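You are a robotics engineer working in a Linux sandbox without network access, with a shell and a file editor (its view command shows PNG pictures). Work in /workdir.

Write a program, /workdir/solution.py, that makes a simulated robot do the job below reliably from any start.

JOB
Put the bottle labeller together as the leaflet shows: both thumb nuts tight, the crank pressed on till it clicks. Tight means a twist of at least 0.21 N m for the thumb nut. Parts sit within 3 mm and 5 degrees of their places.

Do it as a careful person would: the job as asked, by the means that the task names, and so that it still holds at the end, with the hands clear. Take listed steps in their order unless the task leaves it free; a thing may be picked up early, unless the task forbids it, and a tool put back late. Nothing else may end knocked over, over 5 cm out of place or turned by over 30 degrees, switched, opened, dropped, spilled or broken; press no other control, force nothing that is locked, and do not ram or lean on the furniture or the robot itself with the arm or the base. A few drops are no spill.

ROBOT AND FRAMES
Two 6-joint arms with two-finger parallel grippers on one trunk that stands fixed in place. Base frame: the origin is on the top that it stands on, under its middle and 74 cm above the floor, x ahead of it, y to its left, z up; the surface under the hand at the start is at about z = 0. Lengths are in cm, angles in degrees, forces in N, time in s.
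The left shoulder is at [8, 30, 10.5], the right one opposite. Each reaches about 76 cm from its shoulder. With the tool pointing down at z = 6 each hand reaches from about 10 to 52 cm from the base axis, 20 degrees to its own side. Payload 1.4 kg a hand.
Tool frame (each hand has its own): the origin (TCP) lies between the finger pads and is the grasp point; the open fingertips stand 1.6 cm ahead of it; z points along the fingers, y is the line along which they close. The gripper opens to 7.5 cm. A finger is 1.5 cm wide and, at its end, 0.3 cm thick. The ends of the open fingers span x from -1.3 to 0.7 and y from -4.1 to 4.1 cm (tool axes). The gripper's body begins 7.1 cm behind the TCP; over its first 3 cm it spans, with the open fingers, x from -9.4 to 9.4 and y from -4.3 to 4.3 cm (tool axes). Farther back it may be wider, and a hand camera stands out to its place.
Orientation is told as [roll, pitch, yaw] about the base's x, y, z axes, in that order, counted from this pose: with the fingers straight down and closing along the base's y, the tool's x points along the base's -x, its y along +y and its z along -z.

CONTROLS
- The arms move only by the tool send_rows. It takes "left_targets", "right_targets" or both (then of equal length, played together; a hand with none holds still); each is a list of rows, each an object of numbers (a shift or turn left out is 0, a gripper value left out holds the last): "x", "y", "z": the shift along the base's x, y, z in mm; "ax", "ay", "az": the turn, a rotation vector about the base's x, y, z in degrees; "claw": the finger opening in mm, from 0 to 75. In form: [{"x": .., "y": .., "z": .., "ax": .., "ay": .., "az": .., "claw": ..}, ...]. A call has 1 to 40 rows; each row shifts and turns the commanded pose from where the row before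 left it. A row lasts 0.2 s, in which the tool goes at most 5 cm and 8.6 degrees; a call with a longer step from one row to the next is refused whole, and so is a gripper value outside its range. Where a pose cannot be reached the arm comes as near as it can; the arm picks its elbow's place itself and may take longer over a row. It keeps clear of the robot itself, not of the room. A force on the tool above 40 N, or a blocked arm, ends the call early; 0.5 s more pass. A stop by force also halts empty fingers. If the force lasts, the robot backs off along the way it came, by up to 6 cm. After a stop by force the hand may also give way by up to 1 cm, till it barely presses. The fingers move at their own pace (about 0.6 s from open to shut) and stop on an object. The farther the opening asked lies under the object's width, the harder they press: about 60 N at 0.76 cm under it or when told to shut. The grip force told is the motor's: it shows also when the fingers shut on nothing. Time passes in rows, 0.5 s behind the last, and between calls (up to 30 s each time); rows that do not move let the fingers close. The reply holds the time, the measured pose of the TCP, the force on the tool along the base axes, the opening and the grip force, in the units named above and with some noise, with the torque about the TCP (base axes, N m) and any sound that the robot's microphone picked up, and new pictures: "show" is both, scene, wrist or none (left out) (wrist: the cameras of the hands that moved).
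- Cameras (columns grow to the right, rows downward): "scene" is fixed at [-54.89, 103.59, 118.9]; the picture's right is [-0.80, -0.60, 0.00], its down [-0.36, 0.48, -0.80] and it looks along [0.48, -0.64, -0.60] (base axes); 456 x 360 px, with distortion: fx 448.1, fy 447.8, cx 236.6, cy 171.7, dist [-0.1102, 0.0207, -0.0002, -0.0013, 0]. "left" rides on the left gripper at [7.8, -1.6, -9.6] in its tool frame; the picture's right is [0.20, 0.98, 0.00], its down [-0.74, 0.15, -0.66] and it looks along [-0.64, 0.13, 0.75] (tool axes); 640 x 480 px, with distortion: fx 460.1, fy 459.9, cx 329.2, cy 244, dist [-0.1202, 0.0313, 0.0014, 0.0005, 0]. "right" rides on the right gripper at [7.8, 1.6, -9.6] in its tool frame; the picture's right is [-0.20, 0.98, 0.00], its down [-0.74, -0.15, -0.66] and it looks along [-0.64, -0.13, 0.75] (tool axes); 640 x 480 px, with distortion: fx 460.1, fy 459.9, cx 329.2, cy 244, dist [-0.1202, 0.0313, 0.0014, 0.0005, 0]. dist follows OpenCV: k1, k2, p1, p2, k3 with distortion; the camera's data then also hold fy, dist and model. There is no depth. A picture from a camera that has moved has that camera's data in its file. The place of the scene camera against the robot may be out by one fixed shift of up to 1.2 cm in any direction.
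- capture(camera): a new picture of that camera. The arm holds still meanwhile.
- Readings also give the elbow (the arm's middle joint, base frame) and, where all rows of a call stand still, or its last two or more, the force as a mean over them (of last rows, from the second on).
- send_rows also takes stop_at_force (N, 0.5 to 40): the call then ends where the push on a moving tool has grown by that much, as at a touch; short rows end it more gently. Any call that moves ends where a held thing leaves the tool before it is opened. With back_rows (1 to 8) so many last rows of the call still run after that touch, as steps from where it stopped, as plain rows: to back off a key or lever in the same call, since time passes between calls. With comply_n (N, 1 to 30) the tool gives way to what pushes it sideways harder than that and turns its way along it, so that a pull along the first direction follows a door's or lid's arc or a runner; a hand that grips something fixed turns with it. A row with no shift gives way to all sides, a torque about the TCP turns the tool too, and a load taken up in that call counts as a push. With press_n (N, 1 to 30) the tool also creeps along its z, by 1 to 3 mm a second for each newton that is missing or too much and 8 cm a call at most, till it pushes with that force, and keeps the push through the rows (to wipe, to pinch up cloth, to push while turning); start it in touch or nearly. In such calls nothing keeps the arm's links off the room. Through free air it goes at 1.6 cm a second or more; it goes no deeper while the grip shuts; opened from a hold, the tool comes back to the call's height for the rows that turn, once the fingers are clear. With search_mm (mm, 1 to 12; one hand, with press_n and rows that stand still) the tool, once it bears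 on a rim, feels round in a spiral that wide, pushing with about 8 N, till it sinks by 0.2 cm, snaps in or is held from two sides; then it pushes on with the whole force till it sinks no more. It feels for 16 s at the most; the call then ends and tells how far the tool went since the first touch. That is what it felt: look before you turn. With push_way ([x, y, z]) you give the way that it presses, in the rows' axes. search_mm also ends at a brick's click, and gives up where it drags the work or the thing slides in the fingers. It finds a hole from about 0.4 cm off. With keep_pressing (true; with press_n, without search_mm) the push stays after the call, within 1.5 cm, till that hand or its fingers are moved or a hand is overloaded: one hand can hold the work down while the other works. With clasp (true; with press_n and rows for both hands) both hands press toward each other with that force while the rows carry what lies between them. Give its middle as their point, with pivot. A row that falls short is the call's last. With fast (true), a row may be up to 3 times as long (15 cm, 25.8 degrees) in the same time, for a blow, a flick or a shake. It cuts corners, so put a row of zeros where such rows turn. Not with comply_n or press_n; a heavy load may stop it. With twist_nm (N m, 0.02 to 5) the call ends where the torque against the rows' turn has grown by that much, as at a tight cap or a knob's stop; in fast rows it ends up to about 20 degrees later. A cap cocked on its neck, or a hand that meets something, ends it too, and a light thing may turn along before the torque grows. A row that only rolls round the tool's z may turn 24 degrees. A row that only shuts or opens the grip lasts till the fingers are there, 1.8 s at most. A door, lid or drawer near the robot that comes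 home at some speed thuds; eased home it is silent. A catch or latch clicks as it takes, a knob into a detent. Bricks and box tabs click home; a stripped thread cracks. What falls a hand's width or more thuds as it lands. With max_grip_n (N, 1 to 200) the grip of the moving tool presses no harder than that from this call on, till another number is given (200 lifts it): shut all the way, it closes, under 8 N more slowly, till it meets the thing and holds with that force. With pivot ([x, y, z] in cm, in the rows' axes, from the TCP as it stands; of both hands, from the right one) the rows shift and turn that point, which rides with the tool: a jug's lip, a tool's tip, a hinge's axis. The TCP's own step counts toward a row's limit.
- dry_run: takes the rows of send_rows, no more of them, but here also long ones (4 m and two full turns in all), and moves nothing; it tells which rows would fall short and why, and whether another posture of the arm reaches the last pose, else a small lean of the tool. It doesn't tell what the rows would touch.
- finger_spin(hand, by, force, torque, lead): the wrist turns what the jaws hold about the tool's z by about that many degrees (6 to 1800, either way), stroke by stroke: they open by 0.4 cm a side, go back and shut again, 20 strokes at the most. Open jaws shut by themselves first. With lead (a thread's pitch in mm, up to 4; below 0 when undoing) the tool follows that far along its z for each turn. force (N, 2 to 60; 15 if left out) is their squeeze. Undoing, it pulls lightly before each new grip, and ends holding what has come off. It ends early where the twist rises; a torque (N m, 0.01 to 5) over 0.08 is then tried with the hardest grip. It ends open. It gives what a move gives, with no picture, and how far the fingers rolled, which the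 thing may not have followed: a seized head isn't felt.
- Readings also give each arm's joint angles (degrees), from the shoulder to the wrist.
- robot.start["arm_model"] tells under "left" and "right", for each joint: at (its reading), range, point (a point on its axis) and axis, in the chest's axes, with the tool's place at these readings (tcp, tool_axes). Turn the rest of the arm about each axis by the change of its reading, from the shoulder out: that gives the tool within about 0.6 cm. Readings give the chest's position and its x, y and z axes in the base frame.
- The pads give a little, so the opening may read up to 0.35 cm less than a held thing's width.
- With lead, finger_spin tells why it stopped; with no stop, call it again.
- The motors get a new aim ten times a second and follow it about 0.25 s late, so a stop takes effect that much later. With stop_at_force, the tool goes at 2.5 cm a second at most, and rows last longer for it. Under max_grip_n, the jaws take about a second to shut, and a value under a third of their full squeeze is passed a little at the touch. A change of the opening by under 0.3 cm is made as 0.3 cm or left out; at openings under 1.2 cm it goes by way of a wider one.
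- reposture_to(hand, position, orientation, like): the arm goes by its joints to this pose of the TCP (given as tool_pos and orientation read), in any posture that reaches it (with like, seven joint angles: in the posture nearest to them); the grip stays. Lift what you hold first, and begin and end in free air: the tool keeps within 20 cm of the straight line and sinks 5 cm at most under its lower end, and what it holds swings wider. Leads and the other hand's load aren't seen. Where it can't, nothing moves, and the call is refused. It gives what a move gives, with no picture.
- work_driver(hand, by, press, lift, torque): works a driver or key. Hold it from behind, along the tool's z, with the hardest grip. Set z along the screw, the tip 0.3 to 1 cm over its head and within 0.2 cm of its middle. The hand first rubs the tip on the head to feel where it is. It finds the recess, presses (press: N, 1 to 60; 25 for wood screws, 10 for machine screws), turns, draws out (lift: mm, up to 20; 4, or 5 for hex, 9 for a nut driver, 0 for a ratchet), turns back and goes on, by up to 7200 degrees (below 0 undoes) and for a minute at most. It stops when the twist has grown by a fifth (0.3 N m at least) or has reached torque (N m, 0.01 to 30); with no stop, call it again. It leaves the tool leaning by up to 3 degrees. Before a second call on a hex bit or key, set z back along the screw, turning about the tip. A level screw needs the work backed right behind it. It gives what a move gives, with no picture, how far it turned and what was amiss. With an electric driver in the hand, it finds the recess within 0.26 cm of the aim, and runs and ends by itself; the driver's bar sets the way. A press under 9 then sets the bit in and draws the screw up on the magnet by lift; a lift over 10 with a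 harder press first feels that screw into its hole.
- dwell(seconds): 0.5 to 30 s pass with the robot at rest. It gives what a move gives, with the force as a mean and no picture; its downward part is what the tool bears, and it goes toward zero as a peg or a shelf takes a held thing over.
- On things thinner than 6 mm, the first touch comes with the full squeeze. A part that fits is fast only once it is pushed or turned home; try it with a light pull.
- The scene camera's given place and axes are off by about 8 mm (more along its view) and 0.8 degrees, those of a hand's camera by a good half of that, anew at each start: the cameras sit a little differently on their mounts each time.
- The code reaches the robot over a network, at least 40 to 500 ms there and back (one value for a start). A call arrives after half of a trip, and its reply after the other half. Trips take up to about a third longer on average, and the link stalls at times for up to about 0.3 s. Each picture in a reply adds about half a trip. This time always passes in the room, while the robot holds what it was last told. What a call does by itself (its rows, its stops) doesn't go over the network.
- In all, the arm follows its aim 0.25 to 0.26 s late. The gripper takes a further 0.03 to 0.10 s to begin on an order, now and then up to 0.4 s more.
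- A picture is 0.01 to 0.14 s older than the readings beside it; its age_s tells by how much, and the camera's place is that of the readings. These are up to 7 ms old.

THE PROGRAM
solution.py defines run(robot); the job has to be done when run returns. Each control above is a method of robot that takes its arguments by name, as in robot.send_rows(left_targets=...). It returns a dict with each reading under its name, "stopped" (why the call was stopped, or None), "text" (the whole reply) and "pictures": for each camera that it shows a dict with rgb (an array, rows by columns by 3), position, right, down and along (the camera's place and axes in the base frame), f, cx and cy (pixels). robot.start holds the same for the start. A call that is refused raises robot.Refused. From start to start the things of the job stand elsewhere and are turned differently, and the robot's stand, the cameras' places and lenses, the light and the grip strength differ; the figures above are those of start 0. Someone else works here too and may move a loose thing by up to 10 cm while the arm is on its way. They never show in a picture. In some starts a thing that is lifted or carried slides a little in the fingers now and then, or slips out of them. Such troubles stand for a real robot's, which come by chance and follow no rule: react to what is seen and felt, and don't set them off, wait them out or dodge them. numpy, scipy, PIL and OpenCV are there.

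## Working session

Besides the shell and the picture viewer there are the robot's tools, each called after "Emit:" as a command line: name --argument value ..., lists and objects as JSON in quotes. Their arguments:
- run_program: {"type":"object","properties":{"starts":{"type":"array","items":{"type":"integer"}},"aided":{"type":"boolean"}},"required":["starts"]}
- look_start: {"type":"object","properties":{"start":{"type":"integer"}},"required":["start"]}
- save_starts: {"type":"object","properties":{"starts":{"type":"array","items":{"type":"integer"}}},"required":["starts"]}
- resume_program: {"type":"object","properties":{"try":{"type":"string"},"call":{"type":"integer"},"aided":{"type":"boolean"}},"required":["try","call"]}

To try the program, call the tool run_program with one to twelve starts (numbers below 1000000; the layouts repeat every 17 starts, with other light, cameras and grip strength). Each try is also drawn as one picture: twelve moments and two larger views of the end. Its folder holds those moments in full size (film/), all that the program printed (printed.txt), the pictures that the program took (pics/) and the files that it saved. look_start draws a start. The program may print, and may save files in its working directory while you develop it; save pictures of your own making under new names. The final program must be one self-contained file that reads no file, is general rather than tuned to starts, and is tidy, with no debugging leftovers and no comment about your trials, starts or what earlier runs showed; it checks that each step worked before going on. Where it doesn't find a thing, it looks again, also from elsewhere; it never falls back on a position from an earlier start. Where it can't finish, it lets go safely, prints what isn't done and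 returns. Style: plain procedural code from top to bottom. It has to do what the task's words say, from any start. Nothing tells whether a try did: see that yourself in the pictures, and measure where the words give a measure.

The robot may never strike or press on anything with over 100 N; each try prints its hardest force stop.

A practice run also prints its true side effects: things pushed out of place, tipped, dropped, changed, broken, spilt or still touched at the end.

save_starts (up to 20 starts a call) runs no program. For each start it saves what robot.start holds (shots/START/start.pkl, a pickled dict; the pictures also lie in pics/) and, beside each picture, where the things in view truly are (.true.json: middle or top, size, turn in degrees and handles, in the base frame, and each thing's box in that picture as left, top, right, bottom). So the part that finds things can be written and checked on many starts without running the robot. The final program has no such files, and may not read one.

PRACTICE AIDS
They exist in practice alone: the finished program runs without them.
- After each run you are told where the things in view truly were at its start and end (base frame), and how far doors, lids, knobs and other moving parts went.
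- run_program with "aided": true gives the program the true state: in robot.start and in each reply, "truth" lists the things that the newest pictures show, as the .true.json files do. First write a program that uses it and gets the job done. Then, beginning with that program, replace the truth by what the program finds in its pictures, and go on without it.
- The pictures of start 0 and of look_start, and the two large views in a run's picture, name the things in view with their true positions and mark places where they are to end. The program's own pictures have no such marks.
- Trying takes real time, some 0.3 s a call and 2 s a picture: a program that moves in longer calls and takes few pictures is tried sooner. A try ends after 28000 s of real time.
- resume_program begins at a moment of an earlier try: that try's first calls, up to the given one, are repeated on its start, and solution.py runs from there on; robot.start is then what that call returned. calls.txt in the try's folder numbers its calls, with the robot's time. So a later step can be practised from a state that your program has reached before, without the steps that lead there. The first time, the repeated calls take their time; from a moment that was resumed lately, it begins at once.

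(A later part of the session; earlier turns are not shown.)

```bash
cd /workdir && cat src/50_seeing.py src/60_finding.py
```

```text
# ---------------------------------------------------------------- seeing

WIDTH, HEIGHT = 700, 530
FINGER_EDGES = [[(0.68, 0.29, 1.56), (0.68, 0.78, -1.1), (0.68, 2.42, -5.05)],
                [(0.55, 0, 1.6), (-0.25, 0, 1.58), (-0.5, 0, 1.42), (-1.45, 0, 0.48), (-3.0, 0.06, -1.28),
                 (-4.65, 0.2, -3.08)]]
FINGER_PIECES = [
    [(x, y, 1.6) for x in (0.68, -0.3) for y in (0, 0.29)] + [(x, y, -1.1) for x in (0.68, -2.9) for y in (0, 0.78)],
    [(x, y, -1.1) for x in (0.68, -2.9) for y in (0, 0.78)] + [(x, 2.65, -5.5) for x in (0.68, -6.8)]
    + [(x, y, -7.2) for x in (0.68, -8.2) for y in (0.3, 2.65)]]
BODY_PIECE = [(x, y, z) for x in (-9.4, 1.0) for y in (-6, 6) for z in (-6.3, -10)]
HULLS = [np.unique(ConvexHull(p).equations.round(5), axis=0) for p in FINGER_PIECES + [BODY_PIECE]]


def make_view(hand, picture):
    """An undistorted picture as brightness and two tints, with the state of the hand that took it."""
    f, cx, cy = picture['f'], picture['cx'], picture['cy']
    lens = np.array([[f, 0, cx], [0, picture['fy'], cy], [0, 0, 1]])
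    ideal = np.array([[f, 0, cx + 30], [0, f, cy + 25], [0, 0, 1]])
    mx, my = cv2.initUndistortRectifyMap(lens, np.array(picture['dist']), None, ideal, (WIDTH, HEIGHT), cv2.CV_32FC1)
    rgb = cv2.remap(picture['rgb'], mx, my, cv2.INTER_CUBIC, borderMode=cv2.BORDER_REPLICATE)
    r, g, b = cv2.split(np.log(cv2.GaussianBlur(rgb.astype(np.float32), (0, 0), 0.8) + 20))
    rows, columns = picture['rgb'].shape[:2]
    view = dict(hand=hand, f=f, c=ideal[:2, 2], width=opening(hand), load=ARM[hand]['load'],
                q=inverse(hand, camera_pose(picture) @ inv(ARM[hand]['told']))[0],
                image=np.dstack([(r + g + b) / 3, 1.5 * (r - g), 1.5 * ((r + g) / 2 - b)]), rgb=rgb,
                inside=(mx > 3) & (my > 3) & (mx < columns - 4) & (my < rows - 4))
    place_view(view)
    return view


def place_view(view):
    view['tool'] = true_pose(view['hand'], view['q'])
    view['T'] = view['tool'] @ ARM[view['hand']]['mount']


def look(hand):
    return make_view(hand, STATE['robot'].capture(camera=hand)['pictures'][hand])


def project(view, P):
    c = (P - view['T'][:3, 3]) @ view['T'][:3, :3]
    return view['f'] * c[..., :2] / np.maximum(c[..., 2:], 0.5) + view['c']


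def pixel(image, u):
    """The image's values at the pixels u, and zero outside it."""
    column, row = np.rint(u[..., 0]).astype(int), np.rint(u[..., 1]).astype(int)
    inside = (column >= 0) & (column < WIDTH) & (row >= 0) & (row < HEIGHT)
    return image[row * inside, column * inside] * inside


def segment(a, b, step):
    a, b = np.array(a, float), np.array(b, float)
    count = max(2, int(norm(b - a) / step))
    return np.c_[a + (np.arange(count)[:, None] + 0.5) / count * (b - a), np.tile(unit(b - a), (count, 1))]


def circle(x, y, r, z, step):
    a = np.linspace(0, 2 * np.pi, max(12, int(2 * np.pi * r / step)), endpoint=False)
    return np.c_[x + r * np.cos(a), y + r * np.sin(a), z + 0 * a, -np.sin(a), np.cos(a), 0 * a]


def edges(shape, eye):
    """Points and tangents along a shape's sharp edges, and along its round sides as seen from the eye."""
    step = shape.get('step', 0.2)
    if 'edges' not in shape:
        found = [circle(x, y, r, z, step) for x, y, r, *ends in shape.get('cyl', []) + shape.get('ring', [])
                 for z in ends]
        for x0, x1, y0, y1, *ends in shape.get('box', []) + shape.get('slot', []):
            rim = [(x0, y0), (x1, y0), (x1, y1), (x0, y1)]
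            found += [segment(rim[i - 1] + (z,), rim[i] + (z,), step) for i in range(4) for z in ends]
            found += [segment(p + (ends[0],), p + (ends[1],), step) for p in rim if len(ends) == 2]
        shape['edges'] = np.vstack(found)
    found = [shape['edges']]
    for x, y, r, z0, z1 in shape.get('cyl', []):
        away = np.hypot(eye[0] - x, eye[1] - y)
        for side in (-1, 1) if away > r else ():
            a = np.arctan2(eye[1] - y, eye[0] - x) + side * np.arccos(r / away)
            foot = (x + r * np.cos(a), y + r * np.sin(a))
            found.append(segment(foot + (z0,), foot + (z1,), step))
    return np.vstack(found)


def behind_shape(shape, Q, eye, shrink):
    """Which of the points Q the shape hides from the eye, all in the shape's frame."""
    D, hidden = eye - Q + 1e-9, np.zeros(len(Q), bool)
    for x, y, r, z0, z1 in shape.get('cyl', []):
        p, a = Q[:, :2] - (x, y), (D[:, :2] ** 2).sum(1)
        b = (p * D[:, :2]).sum(1) / a
        half = np.sqrt(np.maximum(b * b - ((p * p).sum(1) - (r - shrink) ** 2) / a, 0))
        low, high = (z0 + shrink - Q[:, 2]) / D[:, 2], (z1 - shrink - Q[:, 2]) / D[:, 2]
        enter = np.maximum(np.maximum(-b - half, np.minimum(low, high)), 0)
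        hidden |= enter < np.minimum(np.minimum(-b + half, np.maximum(low, high)), 1)
    for box in shape.get('box', []):
        low, high = (np.add(box[0::2], shrink) - Q) / D, (np.subtract(box[1::2], shrink) - Q) / D
        hidden |= np.maximum(np.minimum(low, high).max(1), 0) < np.minimum(np.maximum(low, high).min(1), 1)
    return hidden


def behind_hand(hand, width, Q):
    """Which of the points Q, in the tool's frame, the hand hides from its own camera."""
    eye, hidden = ARM[hand]['mount'][:3, 3], np.zeros(len(Q), bool)
    for hull, side, out in [(h, s, width / 2) for h in HULLS[:2] for s in (-1, 1)] + [(HULLS[2], 1, 0)]:
        p, e = Q * (1, side, 1) - (0, out, 0), eye * (1, side, 1) - (0, out, 0)
        rate = (e - p) @ hull[:, :3].T + 1e-9
        s = (0.08 - p @ hull[:, :3].T - hull[:, 3]) / rate
        hidden |= np.maximum(np.where(rate < 0, s, 0).max(1), 0) < np.minimum(np.where(rate > 0, s, 1).min(1), 1)
    return hidden


def behind_things(view, P, name):
    """Which of the points P are hidden by things other than the named one."""
    eye, hidden = view['T'][:3, 3], np.zeros(len(P), bool)
    others = dict(THINGS)
    if view['load']:
        others[view['load']['name']] = view['tool'] @ view['load']['pose']
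    u = project(view, P)
    for other, T in others.items():
        if other != name and len(P):
            box = project(view, apply(T, corners(shape_of(other))))
            near = ((u > box.min(0) - 15) & (u < box.max(0) + 15)).all(1) & ~hidden
            if near.any():
                hidden[near] = behind_shape(shape_of(other), apply(inv(T), P[near]), apply(inv(T), eye), 0.12)
    return hidden


def own_edges(view, name, T):
    """Points and tangents of the edges that the thing itself does not hide."""
    eye = apply(inv(T), view['T'][:3, 3])
    E = edges(shape_of(name), eye)
    E = E[~behind_shape(shape_of(name), E[:, :3], eye, 0.012)]
    return apply(T, E[:, :3]), E[:, 3:] @ T[:3, :3].T


def normals(view, P, tangents):
    u = project(view, P)
    return u, unit((project(view, P + 0.01 * tangents) - u)[..., ::-1] * (-1, 1))


def outline(view, name, T):
    """The edge points of a thing that should show in a view, their pixels and their normals there."""
    P, tangents = own_edges(view, name, T)
    u, n = normals(view, P, tangents)
    shows = pixel(view['inside'], u) & ((P - view['T'][:3, 3]) @ view['T'][:3, 2] > 2)
    shows[shows] = ~behind_hand(view['hand'], view['width'], apply(inv(view['tool']), P[shows]))
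    shows[shows] = ~behind_things(view, P[shows], name)
    return P[shows], u[shows], n[shows]


def match(view, u, n, reach, faint=0.04):
    """Offsets along the normals to the nearest clear edge in the picture, and how clear each is."""
    s = np.arange(-int(reach) - 2, int(reach) + 3, dtype=np.float32)
    profile = 0
    for aside in (-1.2, 0, 1.2):
        at = (u[:, None] + s[:, None] * n[:, None] + aside * (n[:, ::-1] * (1, -1))[:, None]).astype(np.float32)
        profile = profile + cv2.remap(view['image'], at[..., 0], at[..., 1], cv2.INTER_LINEAR,
                                      borderMode=cv2.BORDER_REPLICATE) / 3
    slope = norm(profile[:, 2:] - profile[:, :-2], axis=2) / 2
    a, b, c, s = slope[:, :-2], slope[:, 1:-1], slope[:, 2:], s[2:-2]
    merit = ((b >= a) & (b > c)) * b / (b + faint) * np.exp(-0.5 * (s / (0.7 * reach)) ** 2)
    best = np.arange(len(u)), merit.argmax(1)
    a, b, c = a[best], b[best], c[best]
    offset = s[best[1]] + np.clip(0.5 * (a - c) / (a - 2 * b + c - 1e-9), -0.5, 0.5)
    return offset, (merit[best] > 0) * b * b / (b * b + 0.02 ** 2)


def slopes(view, P, n, pivot):
    """How far each edge moves along its normal in the picture, per shift and turn about the pivot."""
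    c = (P - view['T'][:3, 3]) @ view['T'][:3, :3]
    g = view['f'] / c[:, 2:] * np.c_[n, -(n * c[:, :2]).sum(1) / c[:, 2]] @ view['T'][:3, :3].T
    return np.c_[g, np.cross(P - pivot, g)]


def change(A, B, pivot):
    """The shift and turn about the pivot that take frame A to frame B."""
    M = B @ inv(A)
    return np.concatenate([apply(M, pivot) - pivot, turn_of(M[:3, :3])])


def fit(name, T, views, reaches, spread, slack=1.5, axes=np.eye(3)):
    """Refines a thing's pose on its edges in the views.

    The spread is how far the pose may be off, as six deviations along the axes. Each view may also
    be off by some pixels of slack. Returns the pose, the share of edges found, their number and the
    information that they give.
    """
    middle, first, size = middle_of(shape_of(name)), T, 6 + 2 * len(views)
    stiff = np.diag(np.r_[spread, np.repeat(slack * np.ones(len(views)), 2)] ** -2.0)
    stiff[:6, :6] = np.kron(np.eye(2), axes) @ stiff[:6, :6] @ np.kron(np.eye(2), axes.T)
    offsets = np.zeros((len(views), 2))
    for reach in reaches:
        pivot, rows, misses, weights = apply(T, middle), [], [], []
        for i, view in enumerate(views):
            P, u, n = outline(view, name, T)
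            if len(P) > 3:
                miss, weight = match(view, u + offsets[i], n, reach)
                row = np.zeros((len(P), size))
                row[:, :6], row[:, 6 + 2 * i:8 + 2 * i] = slopes(view, P, n, pivot), n
                rows.append(row), misses.append(miss), weights.append(weight)
        if not rows:
            return T, 0.0, 0, np.zeros((6, 6))
        J, miss, weight = np.vstack(rows), np.concatenate(misses), np.concatenate(weights)
        drift, x = np.r_[change(first, T, pivot), offsets.ravel()], np.zeros(size)
        for _ in range(5):
            w = weight / (1 + ((miss - J @ x) / (0.35 * reach)) ** 2) ** 2 / max(1.5, 0.5 * reach) ** 2
            information = J.T @ (J * w[:, None])
            x = np.linalg.solve(information + stiff, J.T @ (w * miss) - stiff @ drift)
        T, offsets = nudged(T, x[:6], pivot), offsets + x[6:].reshape(-1, 2)
    share = np.mean(weight * np.exp(-0.5 * (miss - J @ x) ** 2))
    return T, share, len(miss), information[:6, :6]


def fit_mount(view):
    """Finds where the camera truly sits on its hand, from the edges of the fingers."""
    hand = view['hand']
    lines = [(np.array(line) + (0, view['width'] / 2, 0)) * (1, side, 1) for line in FINGER_EDGES for side in (-1, 1)]
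    E = np.vstack([segment(a, b, 0.1) for line in lines for a, b in zip(line[:-1], line[1:])])
    told = mount = ARM[hand]['told']
    stiff = np.diag(np.repeat([0.5, 0.005], 3) ** -2.0)
    for reach in (40, 30, 20, 12, 8, 5, 3, 2, 2):
        camera, eye = dict(view, T=mount), mount[:3, 3]
        u, n = normals(camera, E[:, :3], E[:, 3:])
        shows = (u[:, 0] > 40) & (u[:, 0] < WIDTH - 40) & (u[:, 1] < HEIGHT - 40)
        miss, weight = match(camera, u[shows], n[shows], reach, faint=0.25)
        J, x = -slopes(camera, E[shows, :3], n[shows], eye), np.zeros(6)
        for _ in range(8):
            w = weight / (1 + ((miss - J @ x) / (0.3 * reach)) ** 2) ** 2 / (0.8 * reach) ** 2
            x = np.linalg.solve(J.T @ (J * w[:, None]) + stiff, J.T @ (w * miss) - stiff @ change(told, mount, eye))
        mount = nudged(mount, x, eye)
    return mount, np.mean(np.abs(miss - J @ x) < 1)


# ---------------------------------------------------------------- finding things

def open_view(view):
    """The part of the picture that the hand leaves free."""
    if 'open' not in view:
        mask, camera = view['inside'].astype(np.uint8), dict(view, T=ARM[view['hand']]['mount'])
        for piece in [(np.array(p) + (0, view['width'] / 2, 0)) * (1, s, 1) for p in FINGER_PIECES for s in (-1, 1)]:
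            cv2.fillConvexPoly(mask, cv2.convexHull(project(camera, piece).astype(np.int32)), 0)
        mask[HEIGHT - 70:] = 0
        view['open'] = cv2.erode(mask, np.ones((9, 9), np.uint8))
    return view['open']


def edge_maps(view, tolerance):
    """For each of eight directions, how clear an edge of that direction lies within the tolerance."""
    key = ('edges', tolerance)
    if key not in view:
        image = cv2.GaussianBlur(view['image'], (0, 0), 1.0)
        gx, gy = (cv2.Sobel(image, cv2.CV_32F, *order) / 8 for order in ((1, 0), (0, 1)))
        a, b = (gx * gx - gy * gy).sum(2), 2 * (gx * gy).sum(2)
        power = np.hypot(a, b) + 1e-9
        clear = power / (power + 0.015 ** 2) * open_view(view)
        disc = cv2.getStructuringElement(cv2.MORPH_ELLIPSE, (2 * tolerance + 1,) * 2)
        maps = []
        for angle in np.arange(8) * np.pi / 4:
            along = np.maximum((a * np.cos(angle) + b * np.sin(angle)) / power, 0) ** 2
            maps.append(cv2.dilate(cv2.blur((255 * clear * along).astype(np.uint8), (3, 3)), disc))
        view[key] = np.array(maps)
    return view[key]


def rate_places(name, R, places, views, tolerance):
    """How well the views show a thing's edges, if it is turned by R and has its middle at each of the places."""
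    total, count, middle = np.zeros(len(places)), np.zeros(len(places)), places.mean(0)
    for view in views:
        P, tangents = own_edges(view, name, frame(R, middle - R @ middle_of(shape_of(name))))
        few = np.linspace(0, len(P) - 1, min(len(P), 9 * tolerance + 10)).astype(int)
        n = normals(view, P[few], tangents[few])[1]
        direction = np.rint(np.arctan2(n[:, 1], n[:, 0]) * 8 / np.pi).astype(int) % 8
        u = project(view, P[few] + (places - middle)[:, None])
        at = np.clip(u[..., 1], 0, HEIGHT - 1).astype(int) * WIDTH + np.clip(u[..., 0], 0, WIDTH - 1).astype(int)
        found = edge_maps(view, tolerance).take(at + direction * WIDTH * HEIGHT) * colour_map(view, name).take(at)
        total += found.mean(1) / 255
        count += open_view(view).take(at).mean(1)
    return total / (count + 0.3)


def balance_white(views):
    """Takes the brightest quarter of one camera's pictures for white."""
    samples = [view['image'][open_view(view) > 0][::20] for view in views]
    bright = np.vstack([s[s[:, 0] > np.percentile(s[:, 0], 75)] for s in samples])
    ARM[views[0]['hand']]['white'] = np.median(bright, 0)


def colour_map(view, name, within=7):
    """Marks the pixels that lie near a patch of the thing's colour."""
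    colour = shape_of(name).get('colour')
    if (colour, within) not in view:
        near = np.ones((HEIGHT, WIDTH), np.uint8)
        if colour:
            image = view['image'] - ARM[view['hand']]['white']
            tint, (tolerance, darkest, lightest) = np.array(colour[:2]), colour[2:]
            share = np.clip(image[..., 1:] @ tint / (tint @ tint), 0.55, 1.25)
            near = (norm(image[..., 1:] - share[..., None] * tint, axis=2) < tolerance) & \
                   (image[..., 0] > darkest) & (image[..., 0] < lightest)
            near = cv2.erode(near.astype(np.uint8), np.ones((3, 3), np.uint8))
        view[colour, within] = cv2.dilate(near, np.ones((2 * within + 1,) * 2, np.uint8))
    return view[colour, within]


def grid(x0, x1, y0, y1, step=0.5):
    return np.mgrid[x0:x1 + 0.01:step, y0:y1 + 0.01:step].reshape(2, -1).T


def best_poses(name, options, tolerance, count):
    """The best rated poses, apart from one another, among options of a turn, places for the middle and views."""
    rated = []
    for R, places, views in options:
        rates = rate_places(name, R, places, views, tolerance)
        for _ in range(2):
            i = rates.argmax()
            rated.append((rates[i], R, places[i]))
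            rates[norm(places - places[i], axis=1) < 2] = 0
    chosen = []
    for _, R, place in sorted(rated, key=lambda entry: -entry[0]):
        if len(chosen) < count and sum(norm(place - other) < 2 for _, other in chosen) < 3:
            chosen.append((R, place))
    return [frame(R, place - R @ middle_of(shape_of(name))) for R, place in chosen]


def ground(xy):
    """The height of the table, a board or the deck's plate at these places."""
    height = np.zeros(xy.shape[:-1])
    for name in LANDMARKS:
        if name in THINGS:
            plate, T = SHAPES[name]['box'][0], THINGS[name]
            on = (np.abs((xy - T[:2, 3]) @ T[:2, :2]) < (plate[1], plate[3])).all(-1)
            height[on] = plate[5]
    return height


def upright(up):
    """The least turn that makes this direction point upward."""
    up = unit(np.array(up, float))
    axis = np.cross(up, UP)
    return turn(np.arccos(np.clip(up[2], -1, 1)) * (unit(axis) if norm(axis) > 1e-6 else np.array([1.0, 0, 0])))


def resting_options(name, ups, xy, views):
    """Each way in which a part may lie, with the places of its middle when it rests at each of xy."""
    shape, options = shape_of(name), []
    rim, blocks = corners(shape) - middle_of(shape), np.unique(xy // 10, axis=0, return_inverse=True)[1].ravel()
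    blocks = [(blocks == i, views_of(np.r_[xy[blocks == i].mean(0), 2], views, 5, 3)) for i in set(blocks)]
    for up in ups:
        sweep = np.ptp(rim, axis=0).max() / 2 * (np.hypot(up[0], up[1]) if is_round(shape) else 1)
        for yaw in np.linspace(0, 2 * np.pi, max(1, int(9 * sweep)), endpoint=False):
            R = about(2, yaw) @ upright(up)
            points = rim @ R.T
            points = points[np.argsort(points[:, 2])[:len(points) // 2]]
            places = np.c_[xy, (ground(xy[:, None] + 0.9 * points[:, :2]) - points[:, 2]).max(1)]
            options += [(R, places[among], near) for among, near in blocks]
    return options


def is_round(shape):
    return 'box' not in shape


def agreement(name, T, views):
    """The share of a part's outline, over all views, that lies beside its colour."""
    hits = [pixel(colour_map(view, name, 5), outline(view, name, T)[1]) for view in views]
    return np.concatenate(hits).mean() if sum(map(len, hits)) else 0.0


def views_of(point, views, count=5, size=1):
    """Those of the views that show the surroundings of a point best."""
    around = point + size * np.vstack([np.eye(3), -np.eye(3)])
    merits = [pixel(open_view(view), project(view, around)).mean() / norm(point - view['T'][:3, 3])
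              * ((point - view['T'][:3, 3]) @ view['T'][:3, 2] > 5) for view in views]
    return [views[i] for i in np.argsort(merits)[::-1][:count] if merits[i] > 0.008]


def refine(name, T, views, reaches=(12, 8, 5, 3, 2, 2)):
    """Fits a part to the views that show it. Returns its pose and how well it fits."""
    views = views_of(apply(T, middle_of(shape_of(name))), views)
    T, share, count, _ = fit(name, T, views, reaches, [1, 1, 0.5, 0.3, 0.3, 0.3])
    return T, share * agreement(name, T, views) * count / (count + 15) if count else 0.0


def likely_places(name, views, xy):
    """Those of the places that are free and that have edges and the part's colour near them in most views."""
    places = np.c_[xy, ground(xy) + 1.2]
    likely, shown = np.zeros(len(xy)), np.zeros(len(xy))
    for view in views:
        if 'busy' not in view:
            view['busy'] = cv2.dilate((edge_maps(view, 5).max(0) > 130).astype(np.uint8), np.ones((45, 45), np.uint8))
        u = project(view, places)
        free = pixel(open_view(view), u) * ((places - view['T'][:3, 3]) @ view['T'][:3, 2] > 5)
        likely += free * pixel(colour_map(view, name, 30) & view['busy'], u)
        shown += free
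    return xy[(likely > 0.55 * shown) & (gap_to_things(places, skip=[name, 'holders', *LANDMARKS]) > 0.3)]


def search(name, views, xy):
    """The pose of a part over the places xy that fits the views best, and how well it fits."""
    xy, ups, best = likely_places(name, views, xy), shape_of(name)['ups'], (None, 0.0)
    for stage in range(3):
        if stage == 0:
            starts = [THINGS['right board'] @ HELD_ON_BOARD[name]] if name in HELD_ON_BOARD else []
            starts += [shift(z=z) @ seat(name) for z in (0, 0.7)] if name in STATE['last seen'] else []
        else:
            starts = best_poses(name, resting_options(name, ups[:2] if stage == 1 else ups[2:], xy, views), 5, 6)
        for T, score in [refine(name, T, views) for T in starts]:
            if score > best[1] and gap_to_things(apply(T, middle_of(shape_of(name))), [name, 'holders', 'deck']) > 0.1:
                best = T, score
        if best[1] > 0.52:
            break
    return best


# ---------------------------------------------------------------- calibration

LANDMARKS = {'deck': (26, 44, -30, -4), 'right board': (24, 44, -56, -36), 'left board': (22, 44, 2, 26)}


def sight(name, view, starts, reaches):
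    """Fits a landmark in one view. A good fit is kept as a sighting, for the calibration."""
    fits = [fit(name, T, [view], reaches, [2, 2, 2, 0.06, 0.06, 0.06], slack=0.01) for T in starts]
    T, share, count, information = max(fits, key=lambda found: found[1] * found[2] / (found[2] + 40))
    if share < 0.5 or count < 70:
        return None
    pivot = apply(T, middle_of(shape_of(name)))
    spread = inv(information + 1e-3 * np.eye(6))
    eye = view['T'][:3, 3]
    lever = np.eye(6)
    lever[:3, 3:] = np.cross(np.eye(3), pivot - eye).T
    spread = 4 * spread + lever @ np.diag(np.repeat([0.06, 0.003], 3) ** 2) @ lever.T
    STATE['sightings'] = [s for s in STATE['sightings'] if s['view'] is not view or s['name'] != name]
    STATE['sightings'].append(dict(name=name, view=view, seen=inv(view['T']) @ T, weight=np.linalg.cholesky(inv(spread)).T))
    return T


def calibrate(views):
    """Finds the offsets of the arms, and the places of the landmarks on the table, that fit all sightings."""
    names = sorted({s['name'] for s in STATE['sightings']})
    spread = np.tile(np.repeat([0.03, 0.03, 0.5, 0.02, 0.08, 0.005], 3), 2)

    def misfit(x):
        ARM['left']['fix'], ARM['right']['fix'] = x[:18], x[18:36]
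        for name, (px, py, yaw) in zip(names, x[36:].reshape(-1, 3)):
            THINGS[name] = frame(about(2, yaw), (px, py, 0))
        misses = [x[:36] / spread]
        for hand in ARM:
            own = [s for s in STATE['sightings'] if s['view']['hand'] == hand]
            q = np.array([s['view']['q'] for s in own] + [PARKED[hand]])
            tools = true_pose(hand, q)
            misses.append((tools - forward(hand, q)[0])[:, :3, 3].mean(0) / 0.3)
            for s, camera in zip(own, tools @ ARM[hand]['mount']):
                miss = s['weight'] @ change(THINGS[s['name']], camera @ s['seen'], centre(s['name']))
                misses.append(miss / (1 + miss @ miss / 25) ** 0.35)
        return np.concatenate(misses)

    places = [(*THINGS[name][:2, 3], np.arctan2(THINGS[name][1, 0], THINGS[name][0, 0])) for name in names]
    first = np.r_[ARM['left']['fix'], ARM['right']['fix'], np.ravel(places)]
    misfit(least_squares(misfit, first, x_scale=np.r_[spread, [1, 1, 0.03] * len(names)], max_nfev=8).x)
    for view in views:
        place_view(view)


def find_landmark(name, views):
    """Looks for a landmark in the views of one hand, till three of them agree on it."""
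    x0, x1, y0, y1 = LANDMARKS[name]
    expected = centre(name) if name in THINGS else np.array([(x0 + x1) / 2, (y0 + y1) / 2, 0])
    points = np.c_[grid(-12, 12, -12, 12, 3), np.zeros(81)] + expected * (1, 1, 0)
    found = []
    for view in sorted(views, key=lambda v: -pixel(open_view(v), project(v, points)).mean())[:6]:
        height = middle_of(shape_of(name))[2]
        places = np.array([(x, y, height + z) for x, y in grid(x0, x1, y0, y1, 0.8) for z in (-1.2, 0, 1.2)])
        options = [(about(2, yaw), places, [view]) for yaw in np.radians(np.arange(-28, 29, 4))]
        T = sight(name, view, best_poses(name, options, 7, 5), (20, 14, 9, 6, 4, 3, 2))
        if T is not None:
            found.append(T)
            if sum(norm(T[:3, 3] - other[:3, 3]) < 4 for other in found) >= 3:
                break
    if found:
        typical = min(found, key=lambda T: sum(norm(T[:3, 3] - other[:3, 3]) for other in found))
        THINGS.setdefault(name, typical)
    return bool(found)
```

```bash
cd /workdir && cat src/70_looking.py src/80_planning.py
```

```text
# ---------------------------------------------------------------- looking around

SIDES = {'left': (13, 54, -9, 33), 'right': (13, 54, -64, -9)}
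RANDOM = np.random.default_rng(0)


def viewpoints(hand, points, distances, tries=4000):
    """Free postures in which the hand's camera looks down at one of the points."""
    R = about(2, RANDOM.uniform(-np.pi, np.pi, tries)) @ about(0, RANDOM.uniform(-0.9, 0.9, tries)) \
        @ about(1, RANDOM.uniform(-0.6, 1.0, tries)) @ DOWN
    seen = apply(ARM[hand]['mount'], unit(np.array([0, -0.2, 1])) * RANDOM.uniform(*distances, (tries, 1)))
    T = frame(R, RANDOM.choice(points, tries) - (R @ seen[..., None])[..., 0])
    q, margin = solve(hand, T)
    across = T[:, 1, 3] > 10 if hand == 'right' else T[:, 1, 3] < -18
    q = q[(margin > 4) & ((T @ ARM[hand]['mount'])[:, 2, 2] < -0.55) & ~across][:500]
    return q[clearance(hand, q, 7.5) > 1.8] if len(q) else q


def inspect(hand, points, count, distances, name=None):
    """Takes pictures of the points, or of the named thing that they belong to, from several sides."""
    make_room(hand)
    q = viewpoints(hand, points, distances)[:120 if name else None]
    if not len(q):
        raise Trouble('the %s hand finds no place to look from' % hand)
    cameras = [dict(ARM[hand]['view'], T=T) for T in true_pose(hand, q) @ ARM[hand]['mount']]
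    rays = np.array([camera['T'][:3, 3] - points for camera in cameras])
    worth = np.array([pixel(open_view(ARM[hand]['view']), project(camera, points)) for camera in cameras])
    worth = worth * np.minimum(distances[0] / norm(rays, axis=2), 1) * (unit(rays)[..., 2] > 0.45)
    if name:
        worth *= [~behind_things(camera, points, name) for camera in cameras]
    rays, chosen, here = unit(rays), [], ARM[hand]['aim']
    for _ in range(count):
        i = np.argmax(worth.mean(1) * (1 - 0.06 * np.abs(q - here).max(1)))
        worth *= np.where(worth[i] > 0, np.clip(0.7 * norm(rays - rays[i], axis=2), 0.05, 0.6), 1)
        chosen.append(q[i])
    views = []
    while chosen:
        travel(hand, chosen.pop(np.abs(np.array(chosen) - ARM[hand]['aim']).max(1).argmin()), 7.5)
        views.append(look(hand))
    return views


def scan(hand, xy, count):
    return inspect(hand, np.c_[xy, np.full(len(xy), 2.0)], count, (26, 35))


def set_up_camera(hand, views):
    ARM[hand]['mount'] = max((fit_mount(view) for view in views), key=lambda found: found[1])[0]
    for view in views + [ARM[hand]['view']]:
        view.pop('open', None)
        place_view(view)
    balance_white(views)


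def find_leaflet(views):
    lean, places = about(1, -np.radians(54.5)), grid(54, 67, -24, 8, 0.8)
    views = views_of(np.array([54, -8, 5.0]), views, 6, 14)
    options = [(about(2, yaw) @ lean, np.c_[places, np.full(len(places), 13.1)], views)
               for yaw in np.radians(np.arange(-16, 17, 2))]
    fits = [fit('leaflet', T, views, (14, 9, 6, 4, 3), [1, 1, 0.1, 0.005, 0.02, 0.05], 3)
            for T in best_poses('leaflet', options, 7, 4)]
    T, share, count, _ = max(fits, key=lambda found: found[1])
    if share > 0.55 and count > 200:
        THINGS['leaflet'] = shift(-0.6) @ T


def side_of(name):
    """The hand on whose side a part is, or belongs as long as it has not been found."""
    if name in THINGS:
        return 'left' if centre(name)[1] > -4 else 'right'
    return 'left' if 'reel' in name or 'nut' in name else 'right'


def survey():
    """Calibrates both arms and finds the deck, the boards, the leaflet and the parts."""
    views = {}
    for hand in ARM:
        travel(hand, PARKED[hand], 7.5)
        ARM[hand]['view'] = look(hand)
    for hand, count in (('right', 14), ('left', 11)):
        x0, x1, y0, y1 = SIDES[hand]
        views[hand] = scan(hand, grid(x0, x1, y0 - 8 * (hand == 'left'), y1 + 8 * (hand == 'right'), 2), count)
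        set_up_camera(hand, views[hand])
    for name, hand in (('deck', 'right'), ('right board', 'right'), ('left board', 'left'), ('deck', 'left')):
        if not find_landmark(name, views[hand]):
            views[hand] += scan(hand, grid(*LANDMARKS[name], 2), 6)
            if not find_landmark(name, views[hand][-6:]):
                raise Trouble('the %s was not found' % name)
        calibrate(views['left'] + views['right'])
    for reaches in ((14, 9, 6, 4, 3, 2), (5, 3, 2, 2)):
        for view in views['left'] + views['right']:
            for name in LANDMARKS:
                sight(name, view, [THINGS[name]], reaches)
        calibrate(views['left'] + views['right'])
    THINGS['holders'] = THINGS['right board']
    find_leaflet(views['left'] + views['right'])
    STATE['unseen height'] = 0
    for name in sorted(SEATS, key=lambda part: ('guide' in part, 'crank' in part)):
        hand = side_of(name)
        T, score = search(name, views[hand], grid(*SIDES[hand]))
        if score > FOUND:
            THINGS[name] = T
        note('found', name, score=score, at=centre(name) if name in THINGS else None)
    STATE['wall'] = min([-58.5] + [apply(T, corners(shape_of(name)))[:, 1].min() for name, T in THINGS.items()
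                                   if centre(name)[0] > 30]) - 1.5


def levelled(name, T):
    """The pose set exactly flat, if the part nearly is so and the ground under it is level."""
    shape = shape_of(name)
    under = ground(apply(T, corners(shape))[:, :2])
    up = min((np.array(way) for way in ((0, 0, 1), (0, 0, -1))), key=lambda way: norm(T[:3, :3] @ way - UP))
    if np.ptp(under) > 0 or norm(T[:3, :3] @ up - UP) > 0.12 * 3 / np.ptp(corners(shape), axis=0).max() + 0.05:
        return T
    return nudged(T, np.r_[0, 0, 0, turn_of(upright(T[:3, :3] @ up))], apply(T, middle_of(shape)))


def turned_to_bore(name, T, views):
    """The spool's pose, turned about its axis so that its square bore fits the views."""
    turns, clear = frame(about(2, np.radians(np.arange(-45, 45, 3)))), np.zeros(30)
    for view in views if name == 'winding spool' else ():
        own = fit(name, T, [view], (4, 2), [0.1] * 3 + [0.002] * 3, 0.01)[0]
        for i, pose in enumerate(own @ turns):
            P, u, n = outline(view, name, pose)
            inner = norm(apply(inv(pose), P)[:, :2], axis=1) < 1
            if inner.any():
                off, weight = match(view, u[inner], n[inner], 4)
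                clear[i] += weight @ np.exp(-0.5 * (off / 1.2) ** 2)
    note('bore', name, clear=clear) if clear.any() else None
    return T @ turns[(clear + np.roll(clear, 1) + np.roll(clear, -1)).argmax()] if clear.any() else T


def move_landmark(name, T):
    """Puts a landmark at T, together with what it carries."""
    plate, before = SHAPES[name]['box'][0], THINGS[name]
    for other in THINGS:
        x, y, _ = apply(inv(before), centre(other))
        if other == name or other not in LANDMARKS and abs(x) < plate[1] and abs(y) < plate[3]:
            THINGS[other] = T @ inv(before) @ THINGS[other]


def follow(name, views):
    """Updates the place of a landmark. Returns False if the views show that it is no longer there."""
    T, share, count, _ = fit(name, THINGS[name], views, (14, 9, 6, 4, 3, 2), [0.3, 0.3, 0.1, 1e-4, 1e-4, 0.015])
    note('follow', name, share=share, count=count, moved=change(THINGS[name], T, centre(name))) if count > 150 else None
    if count > 150 and share > 0.4 and (name == 'deck' or norm(T[:3, 3] - THINGS[name][:3, 3]) > 0.5):
        move_landmark(name, T)
    return count < 150 or share > 0.3


def find_again(name):
    """Looks for a landmark that has been moved."""
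    x, y, z = centre(name)
    views = scan('left' if y > 0 else 'right', grid(x - 16, x + 16, y - 18, y + 18, 3), 7)
    xy, views = grid(x - 12, x + 12, y - 12, y + 12, 0.7), views_of(centre(name), views, 5, 10)
    options = [(about(2, yaw) @ THINGS[name][:3, :3], np.c_[xy, np.full(len(xy), z)], views)
               for yaw in np.radians(np.arange(-45, 46, 3))]
    fits = [fit(name, T, views, (14, 9, 6, 4, 3, 2), [1, 1, 0.05, 1e-4, 1e-4, 0.05])
            for T in [THINGS[name]] + best_poses(name, options, 7, 5)]
    T, share, _, _ = max(fits, key=lambda found: found[1])
    note('again', name, share=share, moved=change(THINGS[name], T, centre(name)))
    if share < 0.35:
        raise Trouble('the %s was not found again' % name)
    move_landmark(name, T)


def look_for(name, hand):
    """Searches round where a part was last seen, and then all over the table."""
    areas = [(side, grid(*SIDES[side]), 10) for side in sorted(SIDES, key=lambda side: side != hand)]
    if name in STATE['last seen']:
        x, y, _ = STATE['last seen'][name]
        areas.insert(0, (hand, grid(max(x - 13, 8), min(x + 13, 58), max(y - 13, -68), min(y + 13, 38)), 7))
    for side, xy, count in areas:
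        T, score = search(name, scan(side, xy[::13], count), xy)
        note('search', name, score=score, at=None if T is None else T[:3, 3])
        if score > FOUND:
            THINGS[name] = T
            return
    raise Trouble('the %s was not found' % name)


def locate(name, hand):
    """Looks closely at a part, and searches for it if it is not where it was."""
    for _ in range(3):
        if name not in THINGS:
            look_for(name, hand)
            hand = side_of(name)
        views = inspect(hand, apply(THINGS[name], corners(shape_of(name))), 3, (16, 24), name)
        moved = [landmark for landmark in LANDMARKS if not follow(landmark, views)]
        for landmark in moved:
            find_again(landmark)
        T, score = refine(name, THINGS[name], views)
        note('locate', name, score=score, moved=change(THINGS[name], T, centre(name)), view=views[0], items=[(name, T)])
        if score > FOUND:
            THINGS[name] = turned_to_bore(name, levelled(name, T), views)
            return
        if not moved:
            STATE['last seen'][name] = centre(name)
            del THINGS[name]
    raise Trouble('the %s could not be seen clearly' % name)


# ---------------------------------------------------------------- grasps
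# A grip is a frame of the tool in the part's frame: the fingers close across a point of the part,
# leaning about their closing line. A part's symmetries give further grasps with the same grip.

def grips(point, width, tilts, yaws=(0,), cost=0.0):
    found = []
    for pad, extra in (((0, 0, 0.8), 0), ((0.2, 0, 1.2), 1.2)):
        for yaw, tilt in np.radians([(yaw, tilt) for yaw in yaws for tilt in tilts]):
            pose = frame(about(2, yaw) @ about(1, tilt) @ DOWN, point) @ shift(*-np.array(pad))
            found.append(dict(pose=pose, width=width, open=min(7.5, width + 1.8), cost=cost + extra + 1.2 * abs(tilt)))
    return found


def symmetries(count, height=None):
    """Turns about a part's axis, also with the part upside down if a height is given."""
    turns = frame(about(2, np.arange(count) * 2 * np.pi / count))
    return turns if height is None else np.vstack([turns, turns @ frame(about(1, np.pi), (0, 0, height))])


SLIGHT, STEEP = (0, -12, 12, -24, 24, -36, 36), (0, -15, 15, -30, 30, -42, 42, -52, 52, -62, 62, -75, 75, -90, 90)
HANDLING = {
    'reel plate': dict(grips=grips((0, 0, 1.55), 3.7, SLIGHT), same=symmetries(24), force=40),
    'label reel': dict(grips=grips((0, 0, 3.4), 5.8, STEEP), same=symmetries(24, 4.5), force=20),
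    'reel cover': dict(grips=grips((0, 0, 1.95), 2.58, SLIGHT), same=symmetries(24), force=40),
    'thumb nut': dict(grips=grips((0, 0, 1.05), 2.96, STEEP), same=symmetries(24), force=40),
    'guide roller': dict(grips=grips((0, 0, 4.0), 2.2, STEEP), same=symmetries(24, 5), force=50),
    'press roller': dict(grips=grips((0, 0, 4.0), 3.2, STEEP), same=symmetries(24, 5), force=50),
    'bridge bar': dict(grips=grips((0, 0, 0.5), 2.6, SLIGHT, (90,)), same=symmetries(2, 0.8), force=60, twist=0.03),
    'peel plate': dict(grips=grips((0, 0, 4.6), 0.5, SLIGHT) + grips((0, 0, 4.6), 4.0, STEEP, (90,), 1.0),
                       same=symmetries(2, 5.6), force=50, twist=0.05),
    'winding spool': dict(grips=grips((0, 0, 5.25), 5.2, STEEP[:11], range(0, 90, 15)), same=symmetries(4, 5.4), force=60, twist=0.2),
    'crank': dict(grips=grips((4, 0, 3.3), 1.52, STEEP, (90, -90)) + grips((0, 0, 1.3), 2.4, SLIGHT, (0, 180)),
                  same=symmetries(1), force=60),
}
RELAY_COST = 5.0


def handling(name):
    return HANDLING[name.rstrip(' 12')]


def way_out(tool):
    """The steepest way that lies in the plane of the fingers."""
    closing = tool[..., :3, 1]
    return unit(UP - closing * closing[..., 2:])


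def canonical(name, T):
    """The same pose, with a round part turned about its axis so that its y axis lies level."""
    if len(handling(name)['same']) < 24 or T[2, 2] ** 2 > 0.9999:
        return T
    return T @ frame(about(2, np.arctan2(T[2, 1], T[2, 0])))


def rate_grasps(name, T, heights=(0, 1.5, 3.5)):
    """For each hand and grip, the cost of the best grasp of a part that lies at T, and the tool's pose for it."""
    how, known, rated = handling(name), THINGS.get(name), []
    THINGS[name] = T
    tools = canonical(name, T) @ how['same'] @ np.array([grip['pose'] for grip in how['grips']])[:, None]
    widths = np.array([grip['open'] for grip in how['grips']])
    for hand in ARM:
        poses = frame(t=np.array(heights)[:, None, None, None] * way_out(tools)) @ tools
        q, margin = solve(hand, poses)
        across = tools[..., 1, 3] > 8 if hand == 'right' else tools[..., 1, 3] < -16
        fair = (margin.min(0) > 3) & (tools[..., 2, 2] < -0.3) & (np.abs(tools[..., 2, 1]) < 0.5) & ~across
        costs = np.where(fair, 6 / np.maximum(margin.min(0), 3) + 2 * np.abs(tools[..., 2, 1]), np.inf)
        for level in q:
            for width in set(widths):
                among = np.isfinite(costs) & (widths == width)[:, None]
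                if among.any():
                    gaps = clearance(hand, level[among], width)
                    costs[among] += np.where(gaps > 0.03, 0.4 / (np.clip(gaps, 0, 0.8) + 0.1) - 0.44, np.inf)
        rated += [dict(hand=hand, grip=grip, cost=row.min(), tool=choices[row.argmin()])
                  for grip, row, choices in zip(how['grips'], costs, tools)]
    THINGS[name] = known
    if known is None:
        del THINGS[name]
    return rated


def best_move(source, target):
    """The cheapest way to take a part from one pose to another with one grip: its cost and both grasps."""
    return min(((a['cost'] + b['cost'] + a['grip']['cost'], a, b) for a, b in zip(source, target)), key=lambda m: m[0])


def free_spots(name, count=2):
    """Level, free places on the table between the arms, where a part can be set down."""
    xy, shape = grid(14, 30, -30, 6, 1), shape_of(name)
    reach = norm(corners(shape)[:, :2] - middle_of(shape)[:2], axis=1).max() + 0.8
    level = np.ptp(ground(xy[:, None] + reach * circle(0, 0, 1, 0, 0.4)[:, :2]), axis=1) == 0
    room = gap_to_things(np.c_[xy, np.full(len(xy), 6.0)], skip=[name]) + np.minimum(
        gap_to_things(np.c_[xy, np.full(len(xy), 2.0)], skip=[name], table=False) - reach, 4)
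    merit, spots = np.where(level, room - 0.25 * norm(xy - (20, -8), axis=1), -99), []
    for _ in range(count):
        best = xy[merit.argmax()]
        merit[norm(xy - best, axis=1) < 7] = -99
        spots.append(np.r_[best, ground(best[None])])
    return spots


def resting_at(name, R, spot):
    rim = corners(shape_of(name)) @ R.T
    return frame(R, spot - np.r_[(R @ middle_of(shape_of(name)))[:2], rim[:, 2].min()])


def nut_stroke(name):
    """The right tool's poses on a seated nut, along the longest turn that the arm can make."""
    grip = handling(name)['grips'][0]
    tools = seat(name) @ frame(about(2, -np.radians(np.arange(0, 720, 6)))) @ grip['pose']
    q, margin = solve('right', frame(t=np.outer((0, 3), UP))[:, None] @ tools)
    free = (margin.min(0) > 6) & (clearance('right', q[0], grip['open'], [name, 'deck', 'reel cover', 'bridge bar']) > 0.3)
    stroke = max(np.split(tools, np.flatnonzero(~free)), key=len)[1:]
    if len(stroke) < 10:
        raise Trouble('the right hand has no room to turn the %s' % name)
    return stroke


def plan(name):
    """The next move of a part: the grasp where it lies, the grasp where it goes, and whether that is its seat."""
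    T, goal = THINGS[name], seat(name)
    here = rate_grasps(name, T)
    there = rate_grasps(name, goal, (0, 1.5, SEATS[name][3] - SEATS[name][2] + HOVER))
    if 'nut' in name:
        stroke = nut_stroke(name)
        for grasp in there:
            square = grasp['grip'] is handling(name)['grips'][0] and grasp['hand'] == 'right'
            grasp.update(cost=0 if square else np.inf, tool=stroke[len(stroke) // 2])
    best = (*best_move(here, there), True)
    spots = free_spots(name)
    stands = []
    if best[0] > RELAY_COST + 2 and name not in ('crank', 'peel plate'):
        yaws = [0] if is_round(shape_of(name)) else np.radians([0, 45, 90, 135])
        for pose in [resting_at(name, about(2, yaw), spot) for spot in spots for yaw in yaws]:
            grasps = rate_grasps(name, pose)
            stands.append((grasps, best_move(grasps, there)[0] + RELAY_COST))
            cost, take, put = best_move(here, grasps)
            best = min(best, (cost + stands[-1][1], take, put, False), key=lambda move: move[0])
    if best[0] > 2 * RELAY_COST + 4 and abs(T[2, 2]) < 0.5:
        lying = T[:3, :3] if name == 'crank' else upright(T[:3, :3] @ unit(T[2, :3] * (1, 1, 0))) @ T[:3, :3]
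        for yaw in np.radians(np.arange(0, 360, 30)):
            grasps = rate_grasps(name, resting_at(name, about(2, yaw) @ lying, spots[0]))
            rest = min(best_move(grasps, target)[0] + cost for target, cost in stands + [(there, 0)])
            cost, take, put = best_move(here, grasps)
            best = min(best, (cost + RELAY_COST + rest, take, put, False), key=lambda move: move[0])
    if not np.isfinite(best[0]):
        raise Trouble('no grasp was found for the %s' % name)
    return best
```

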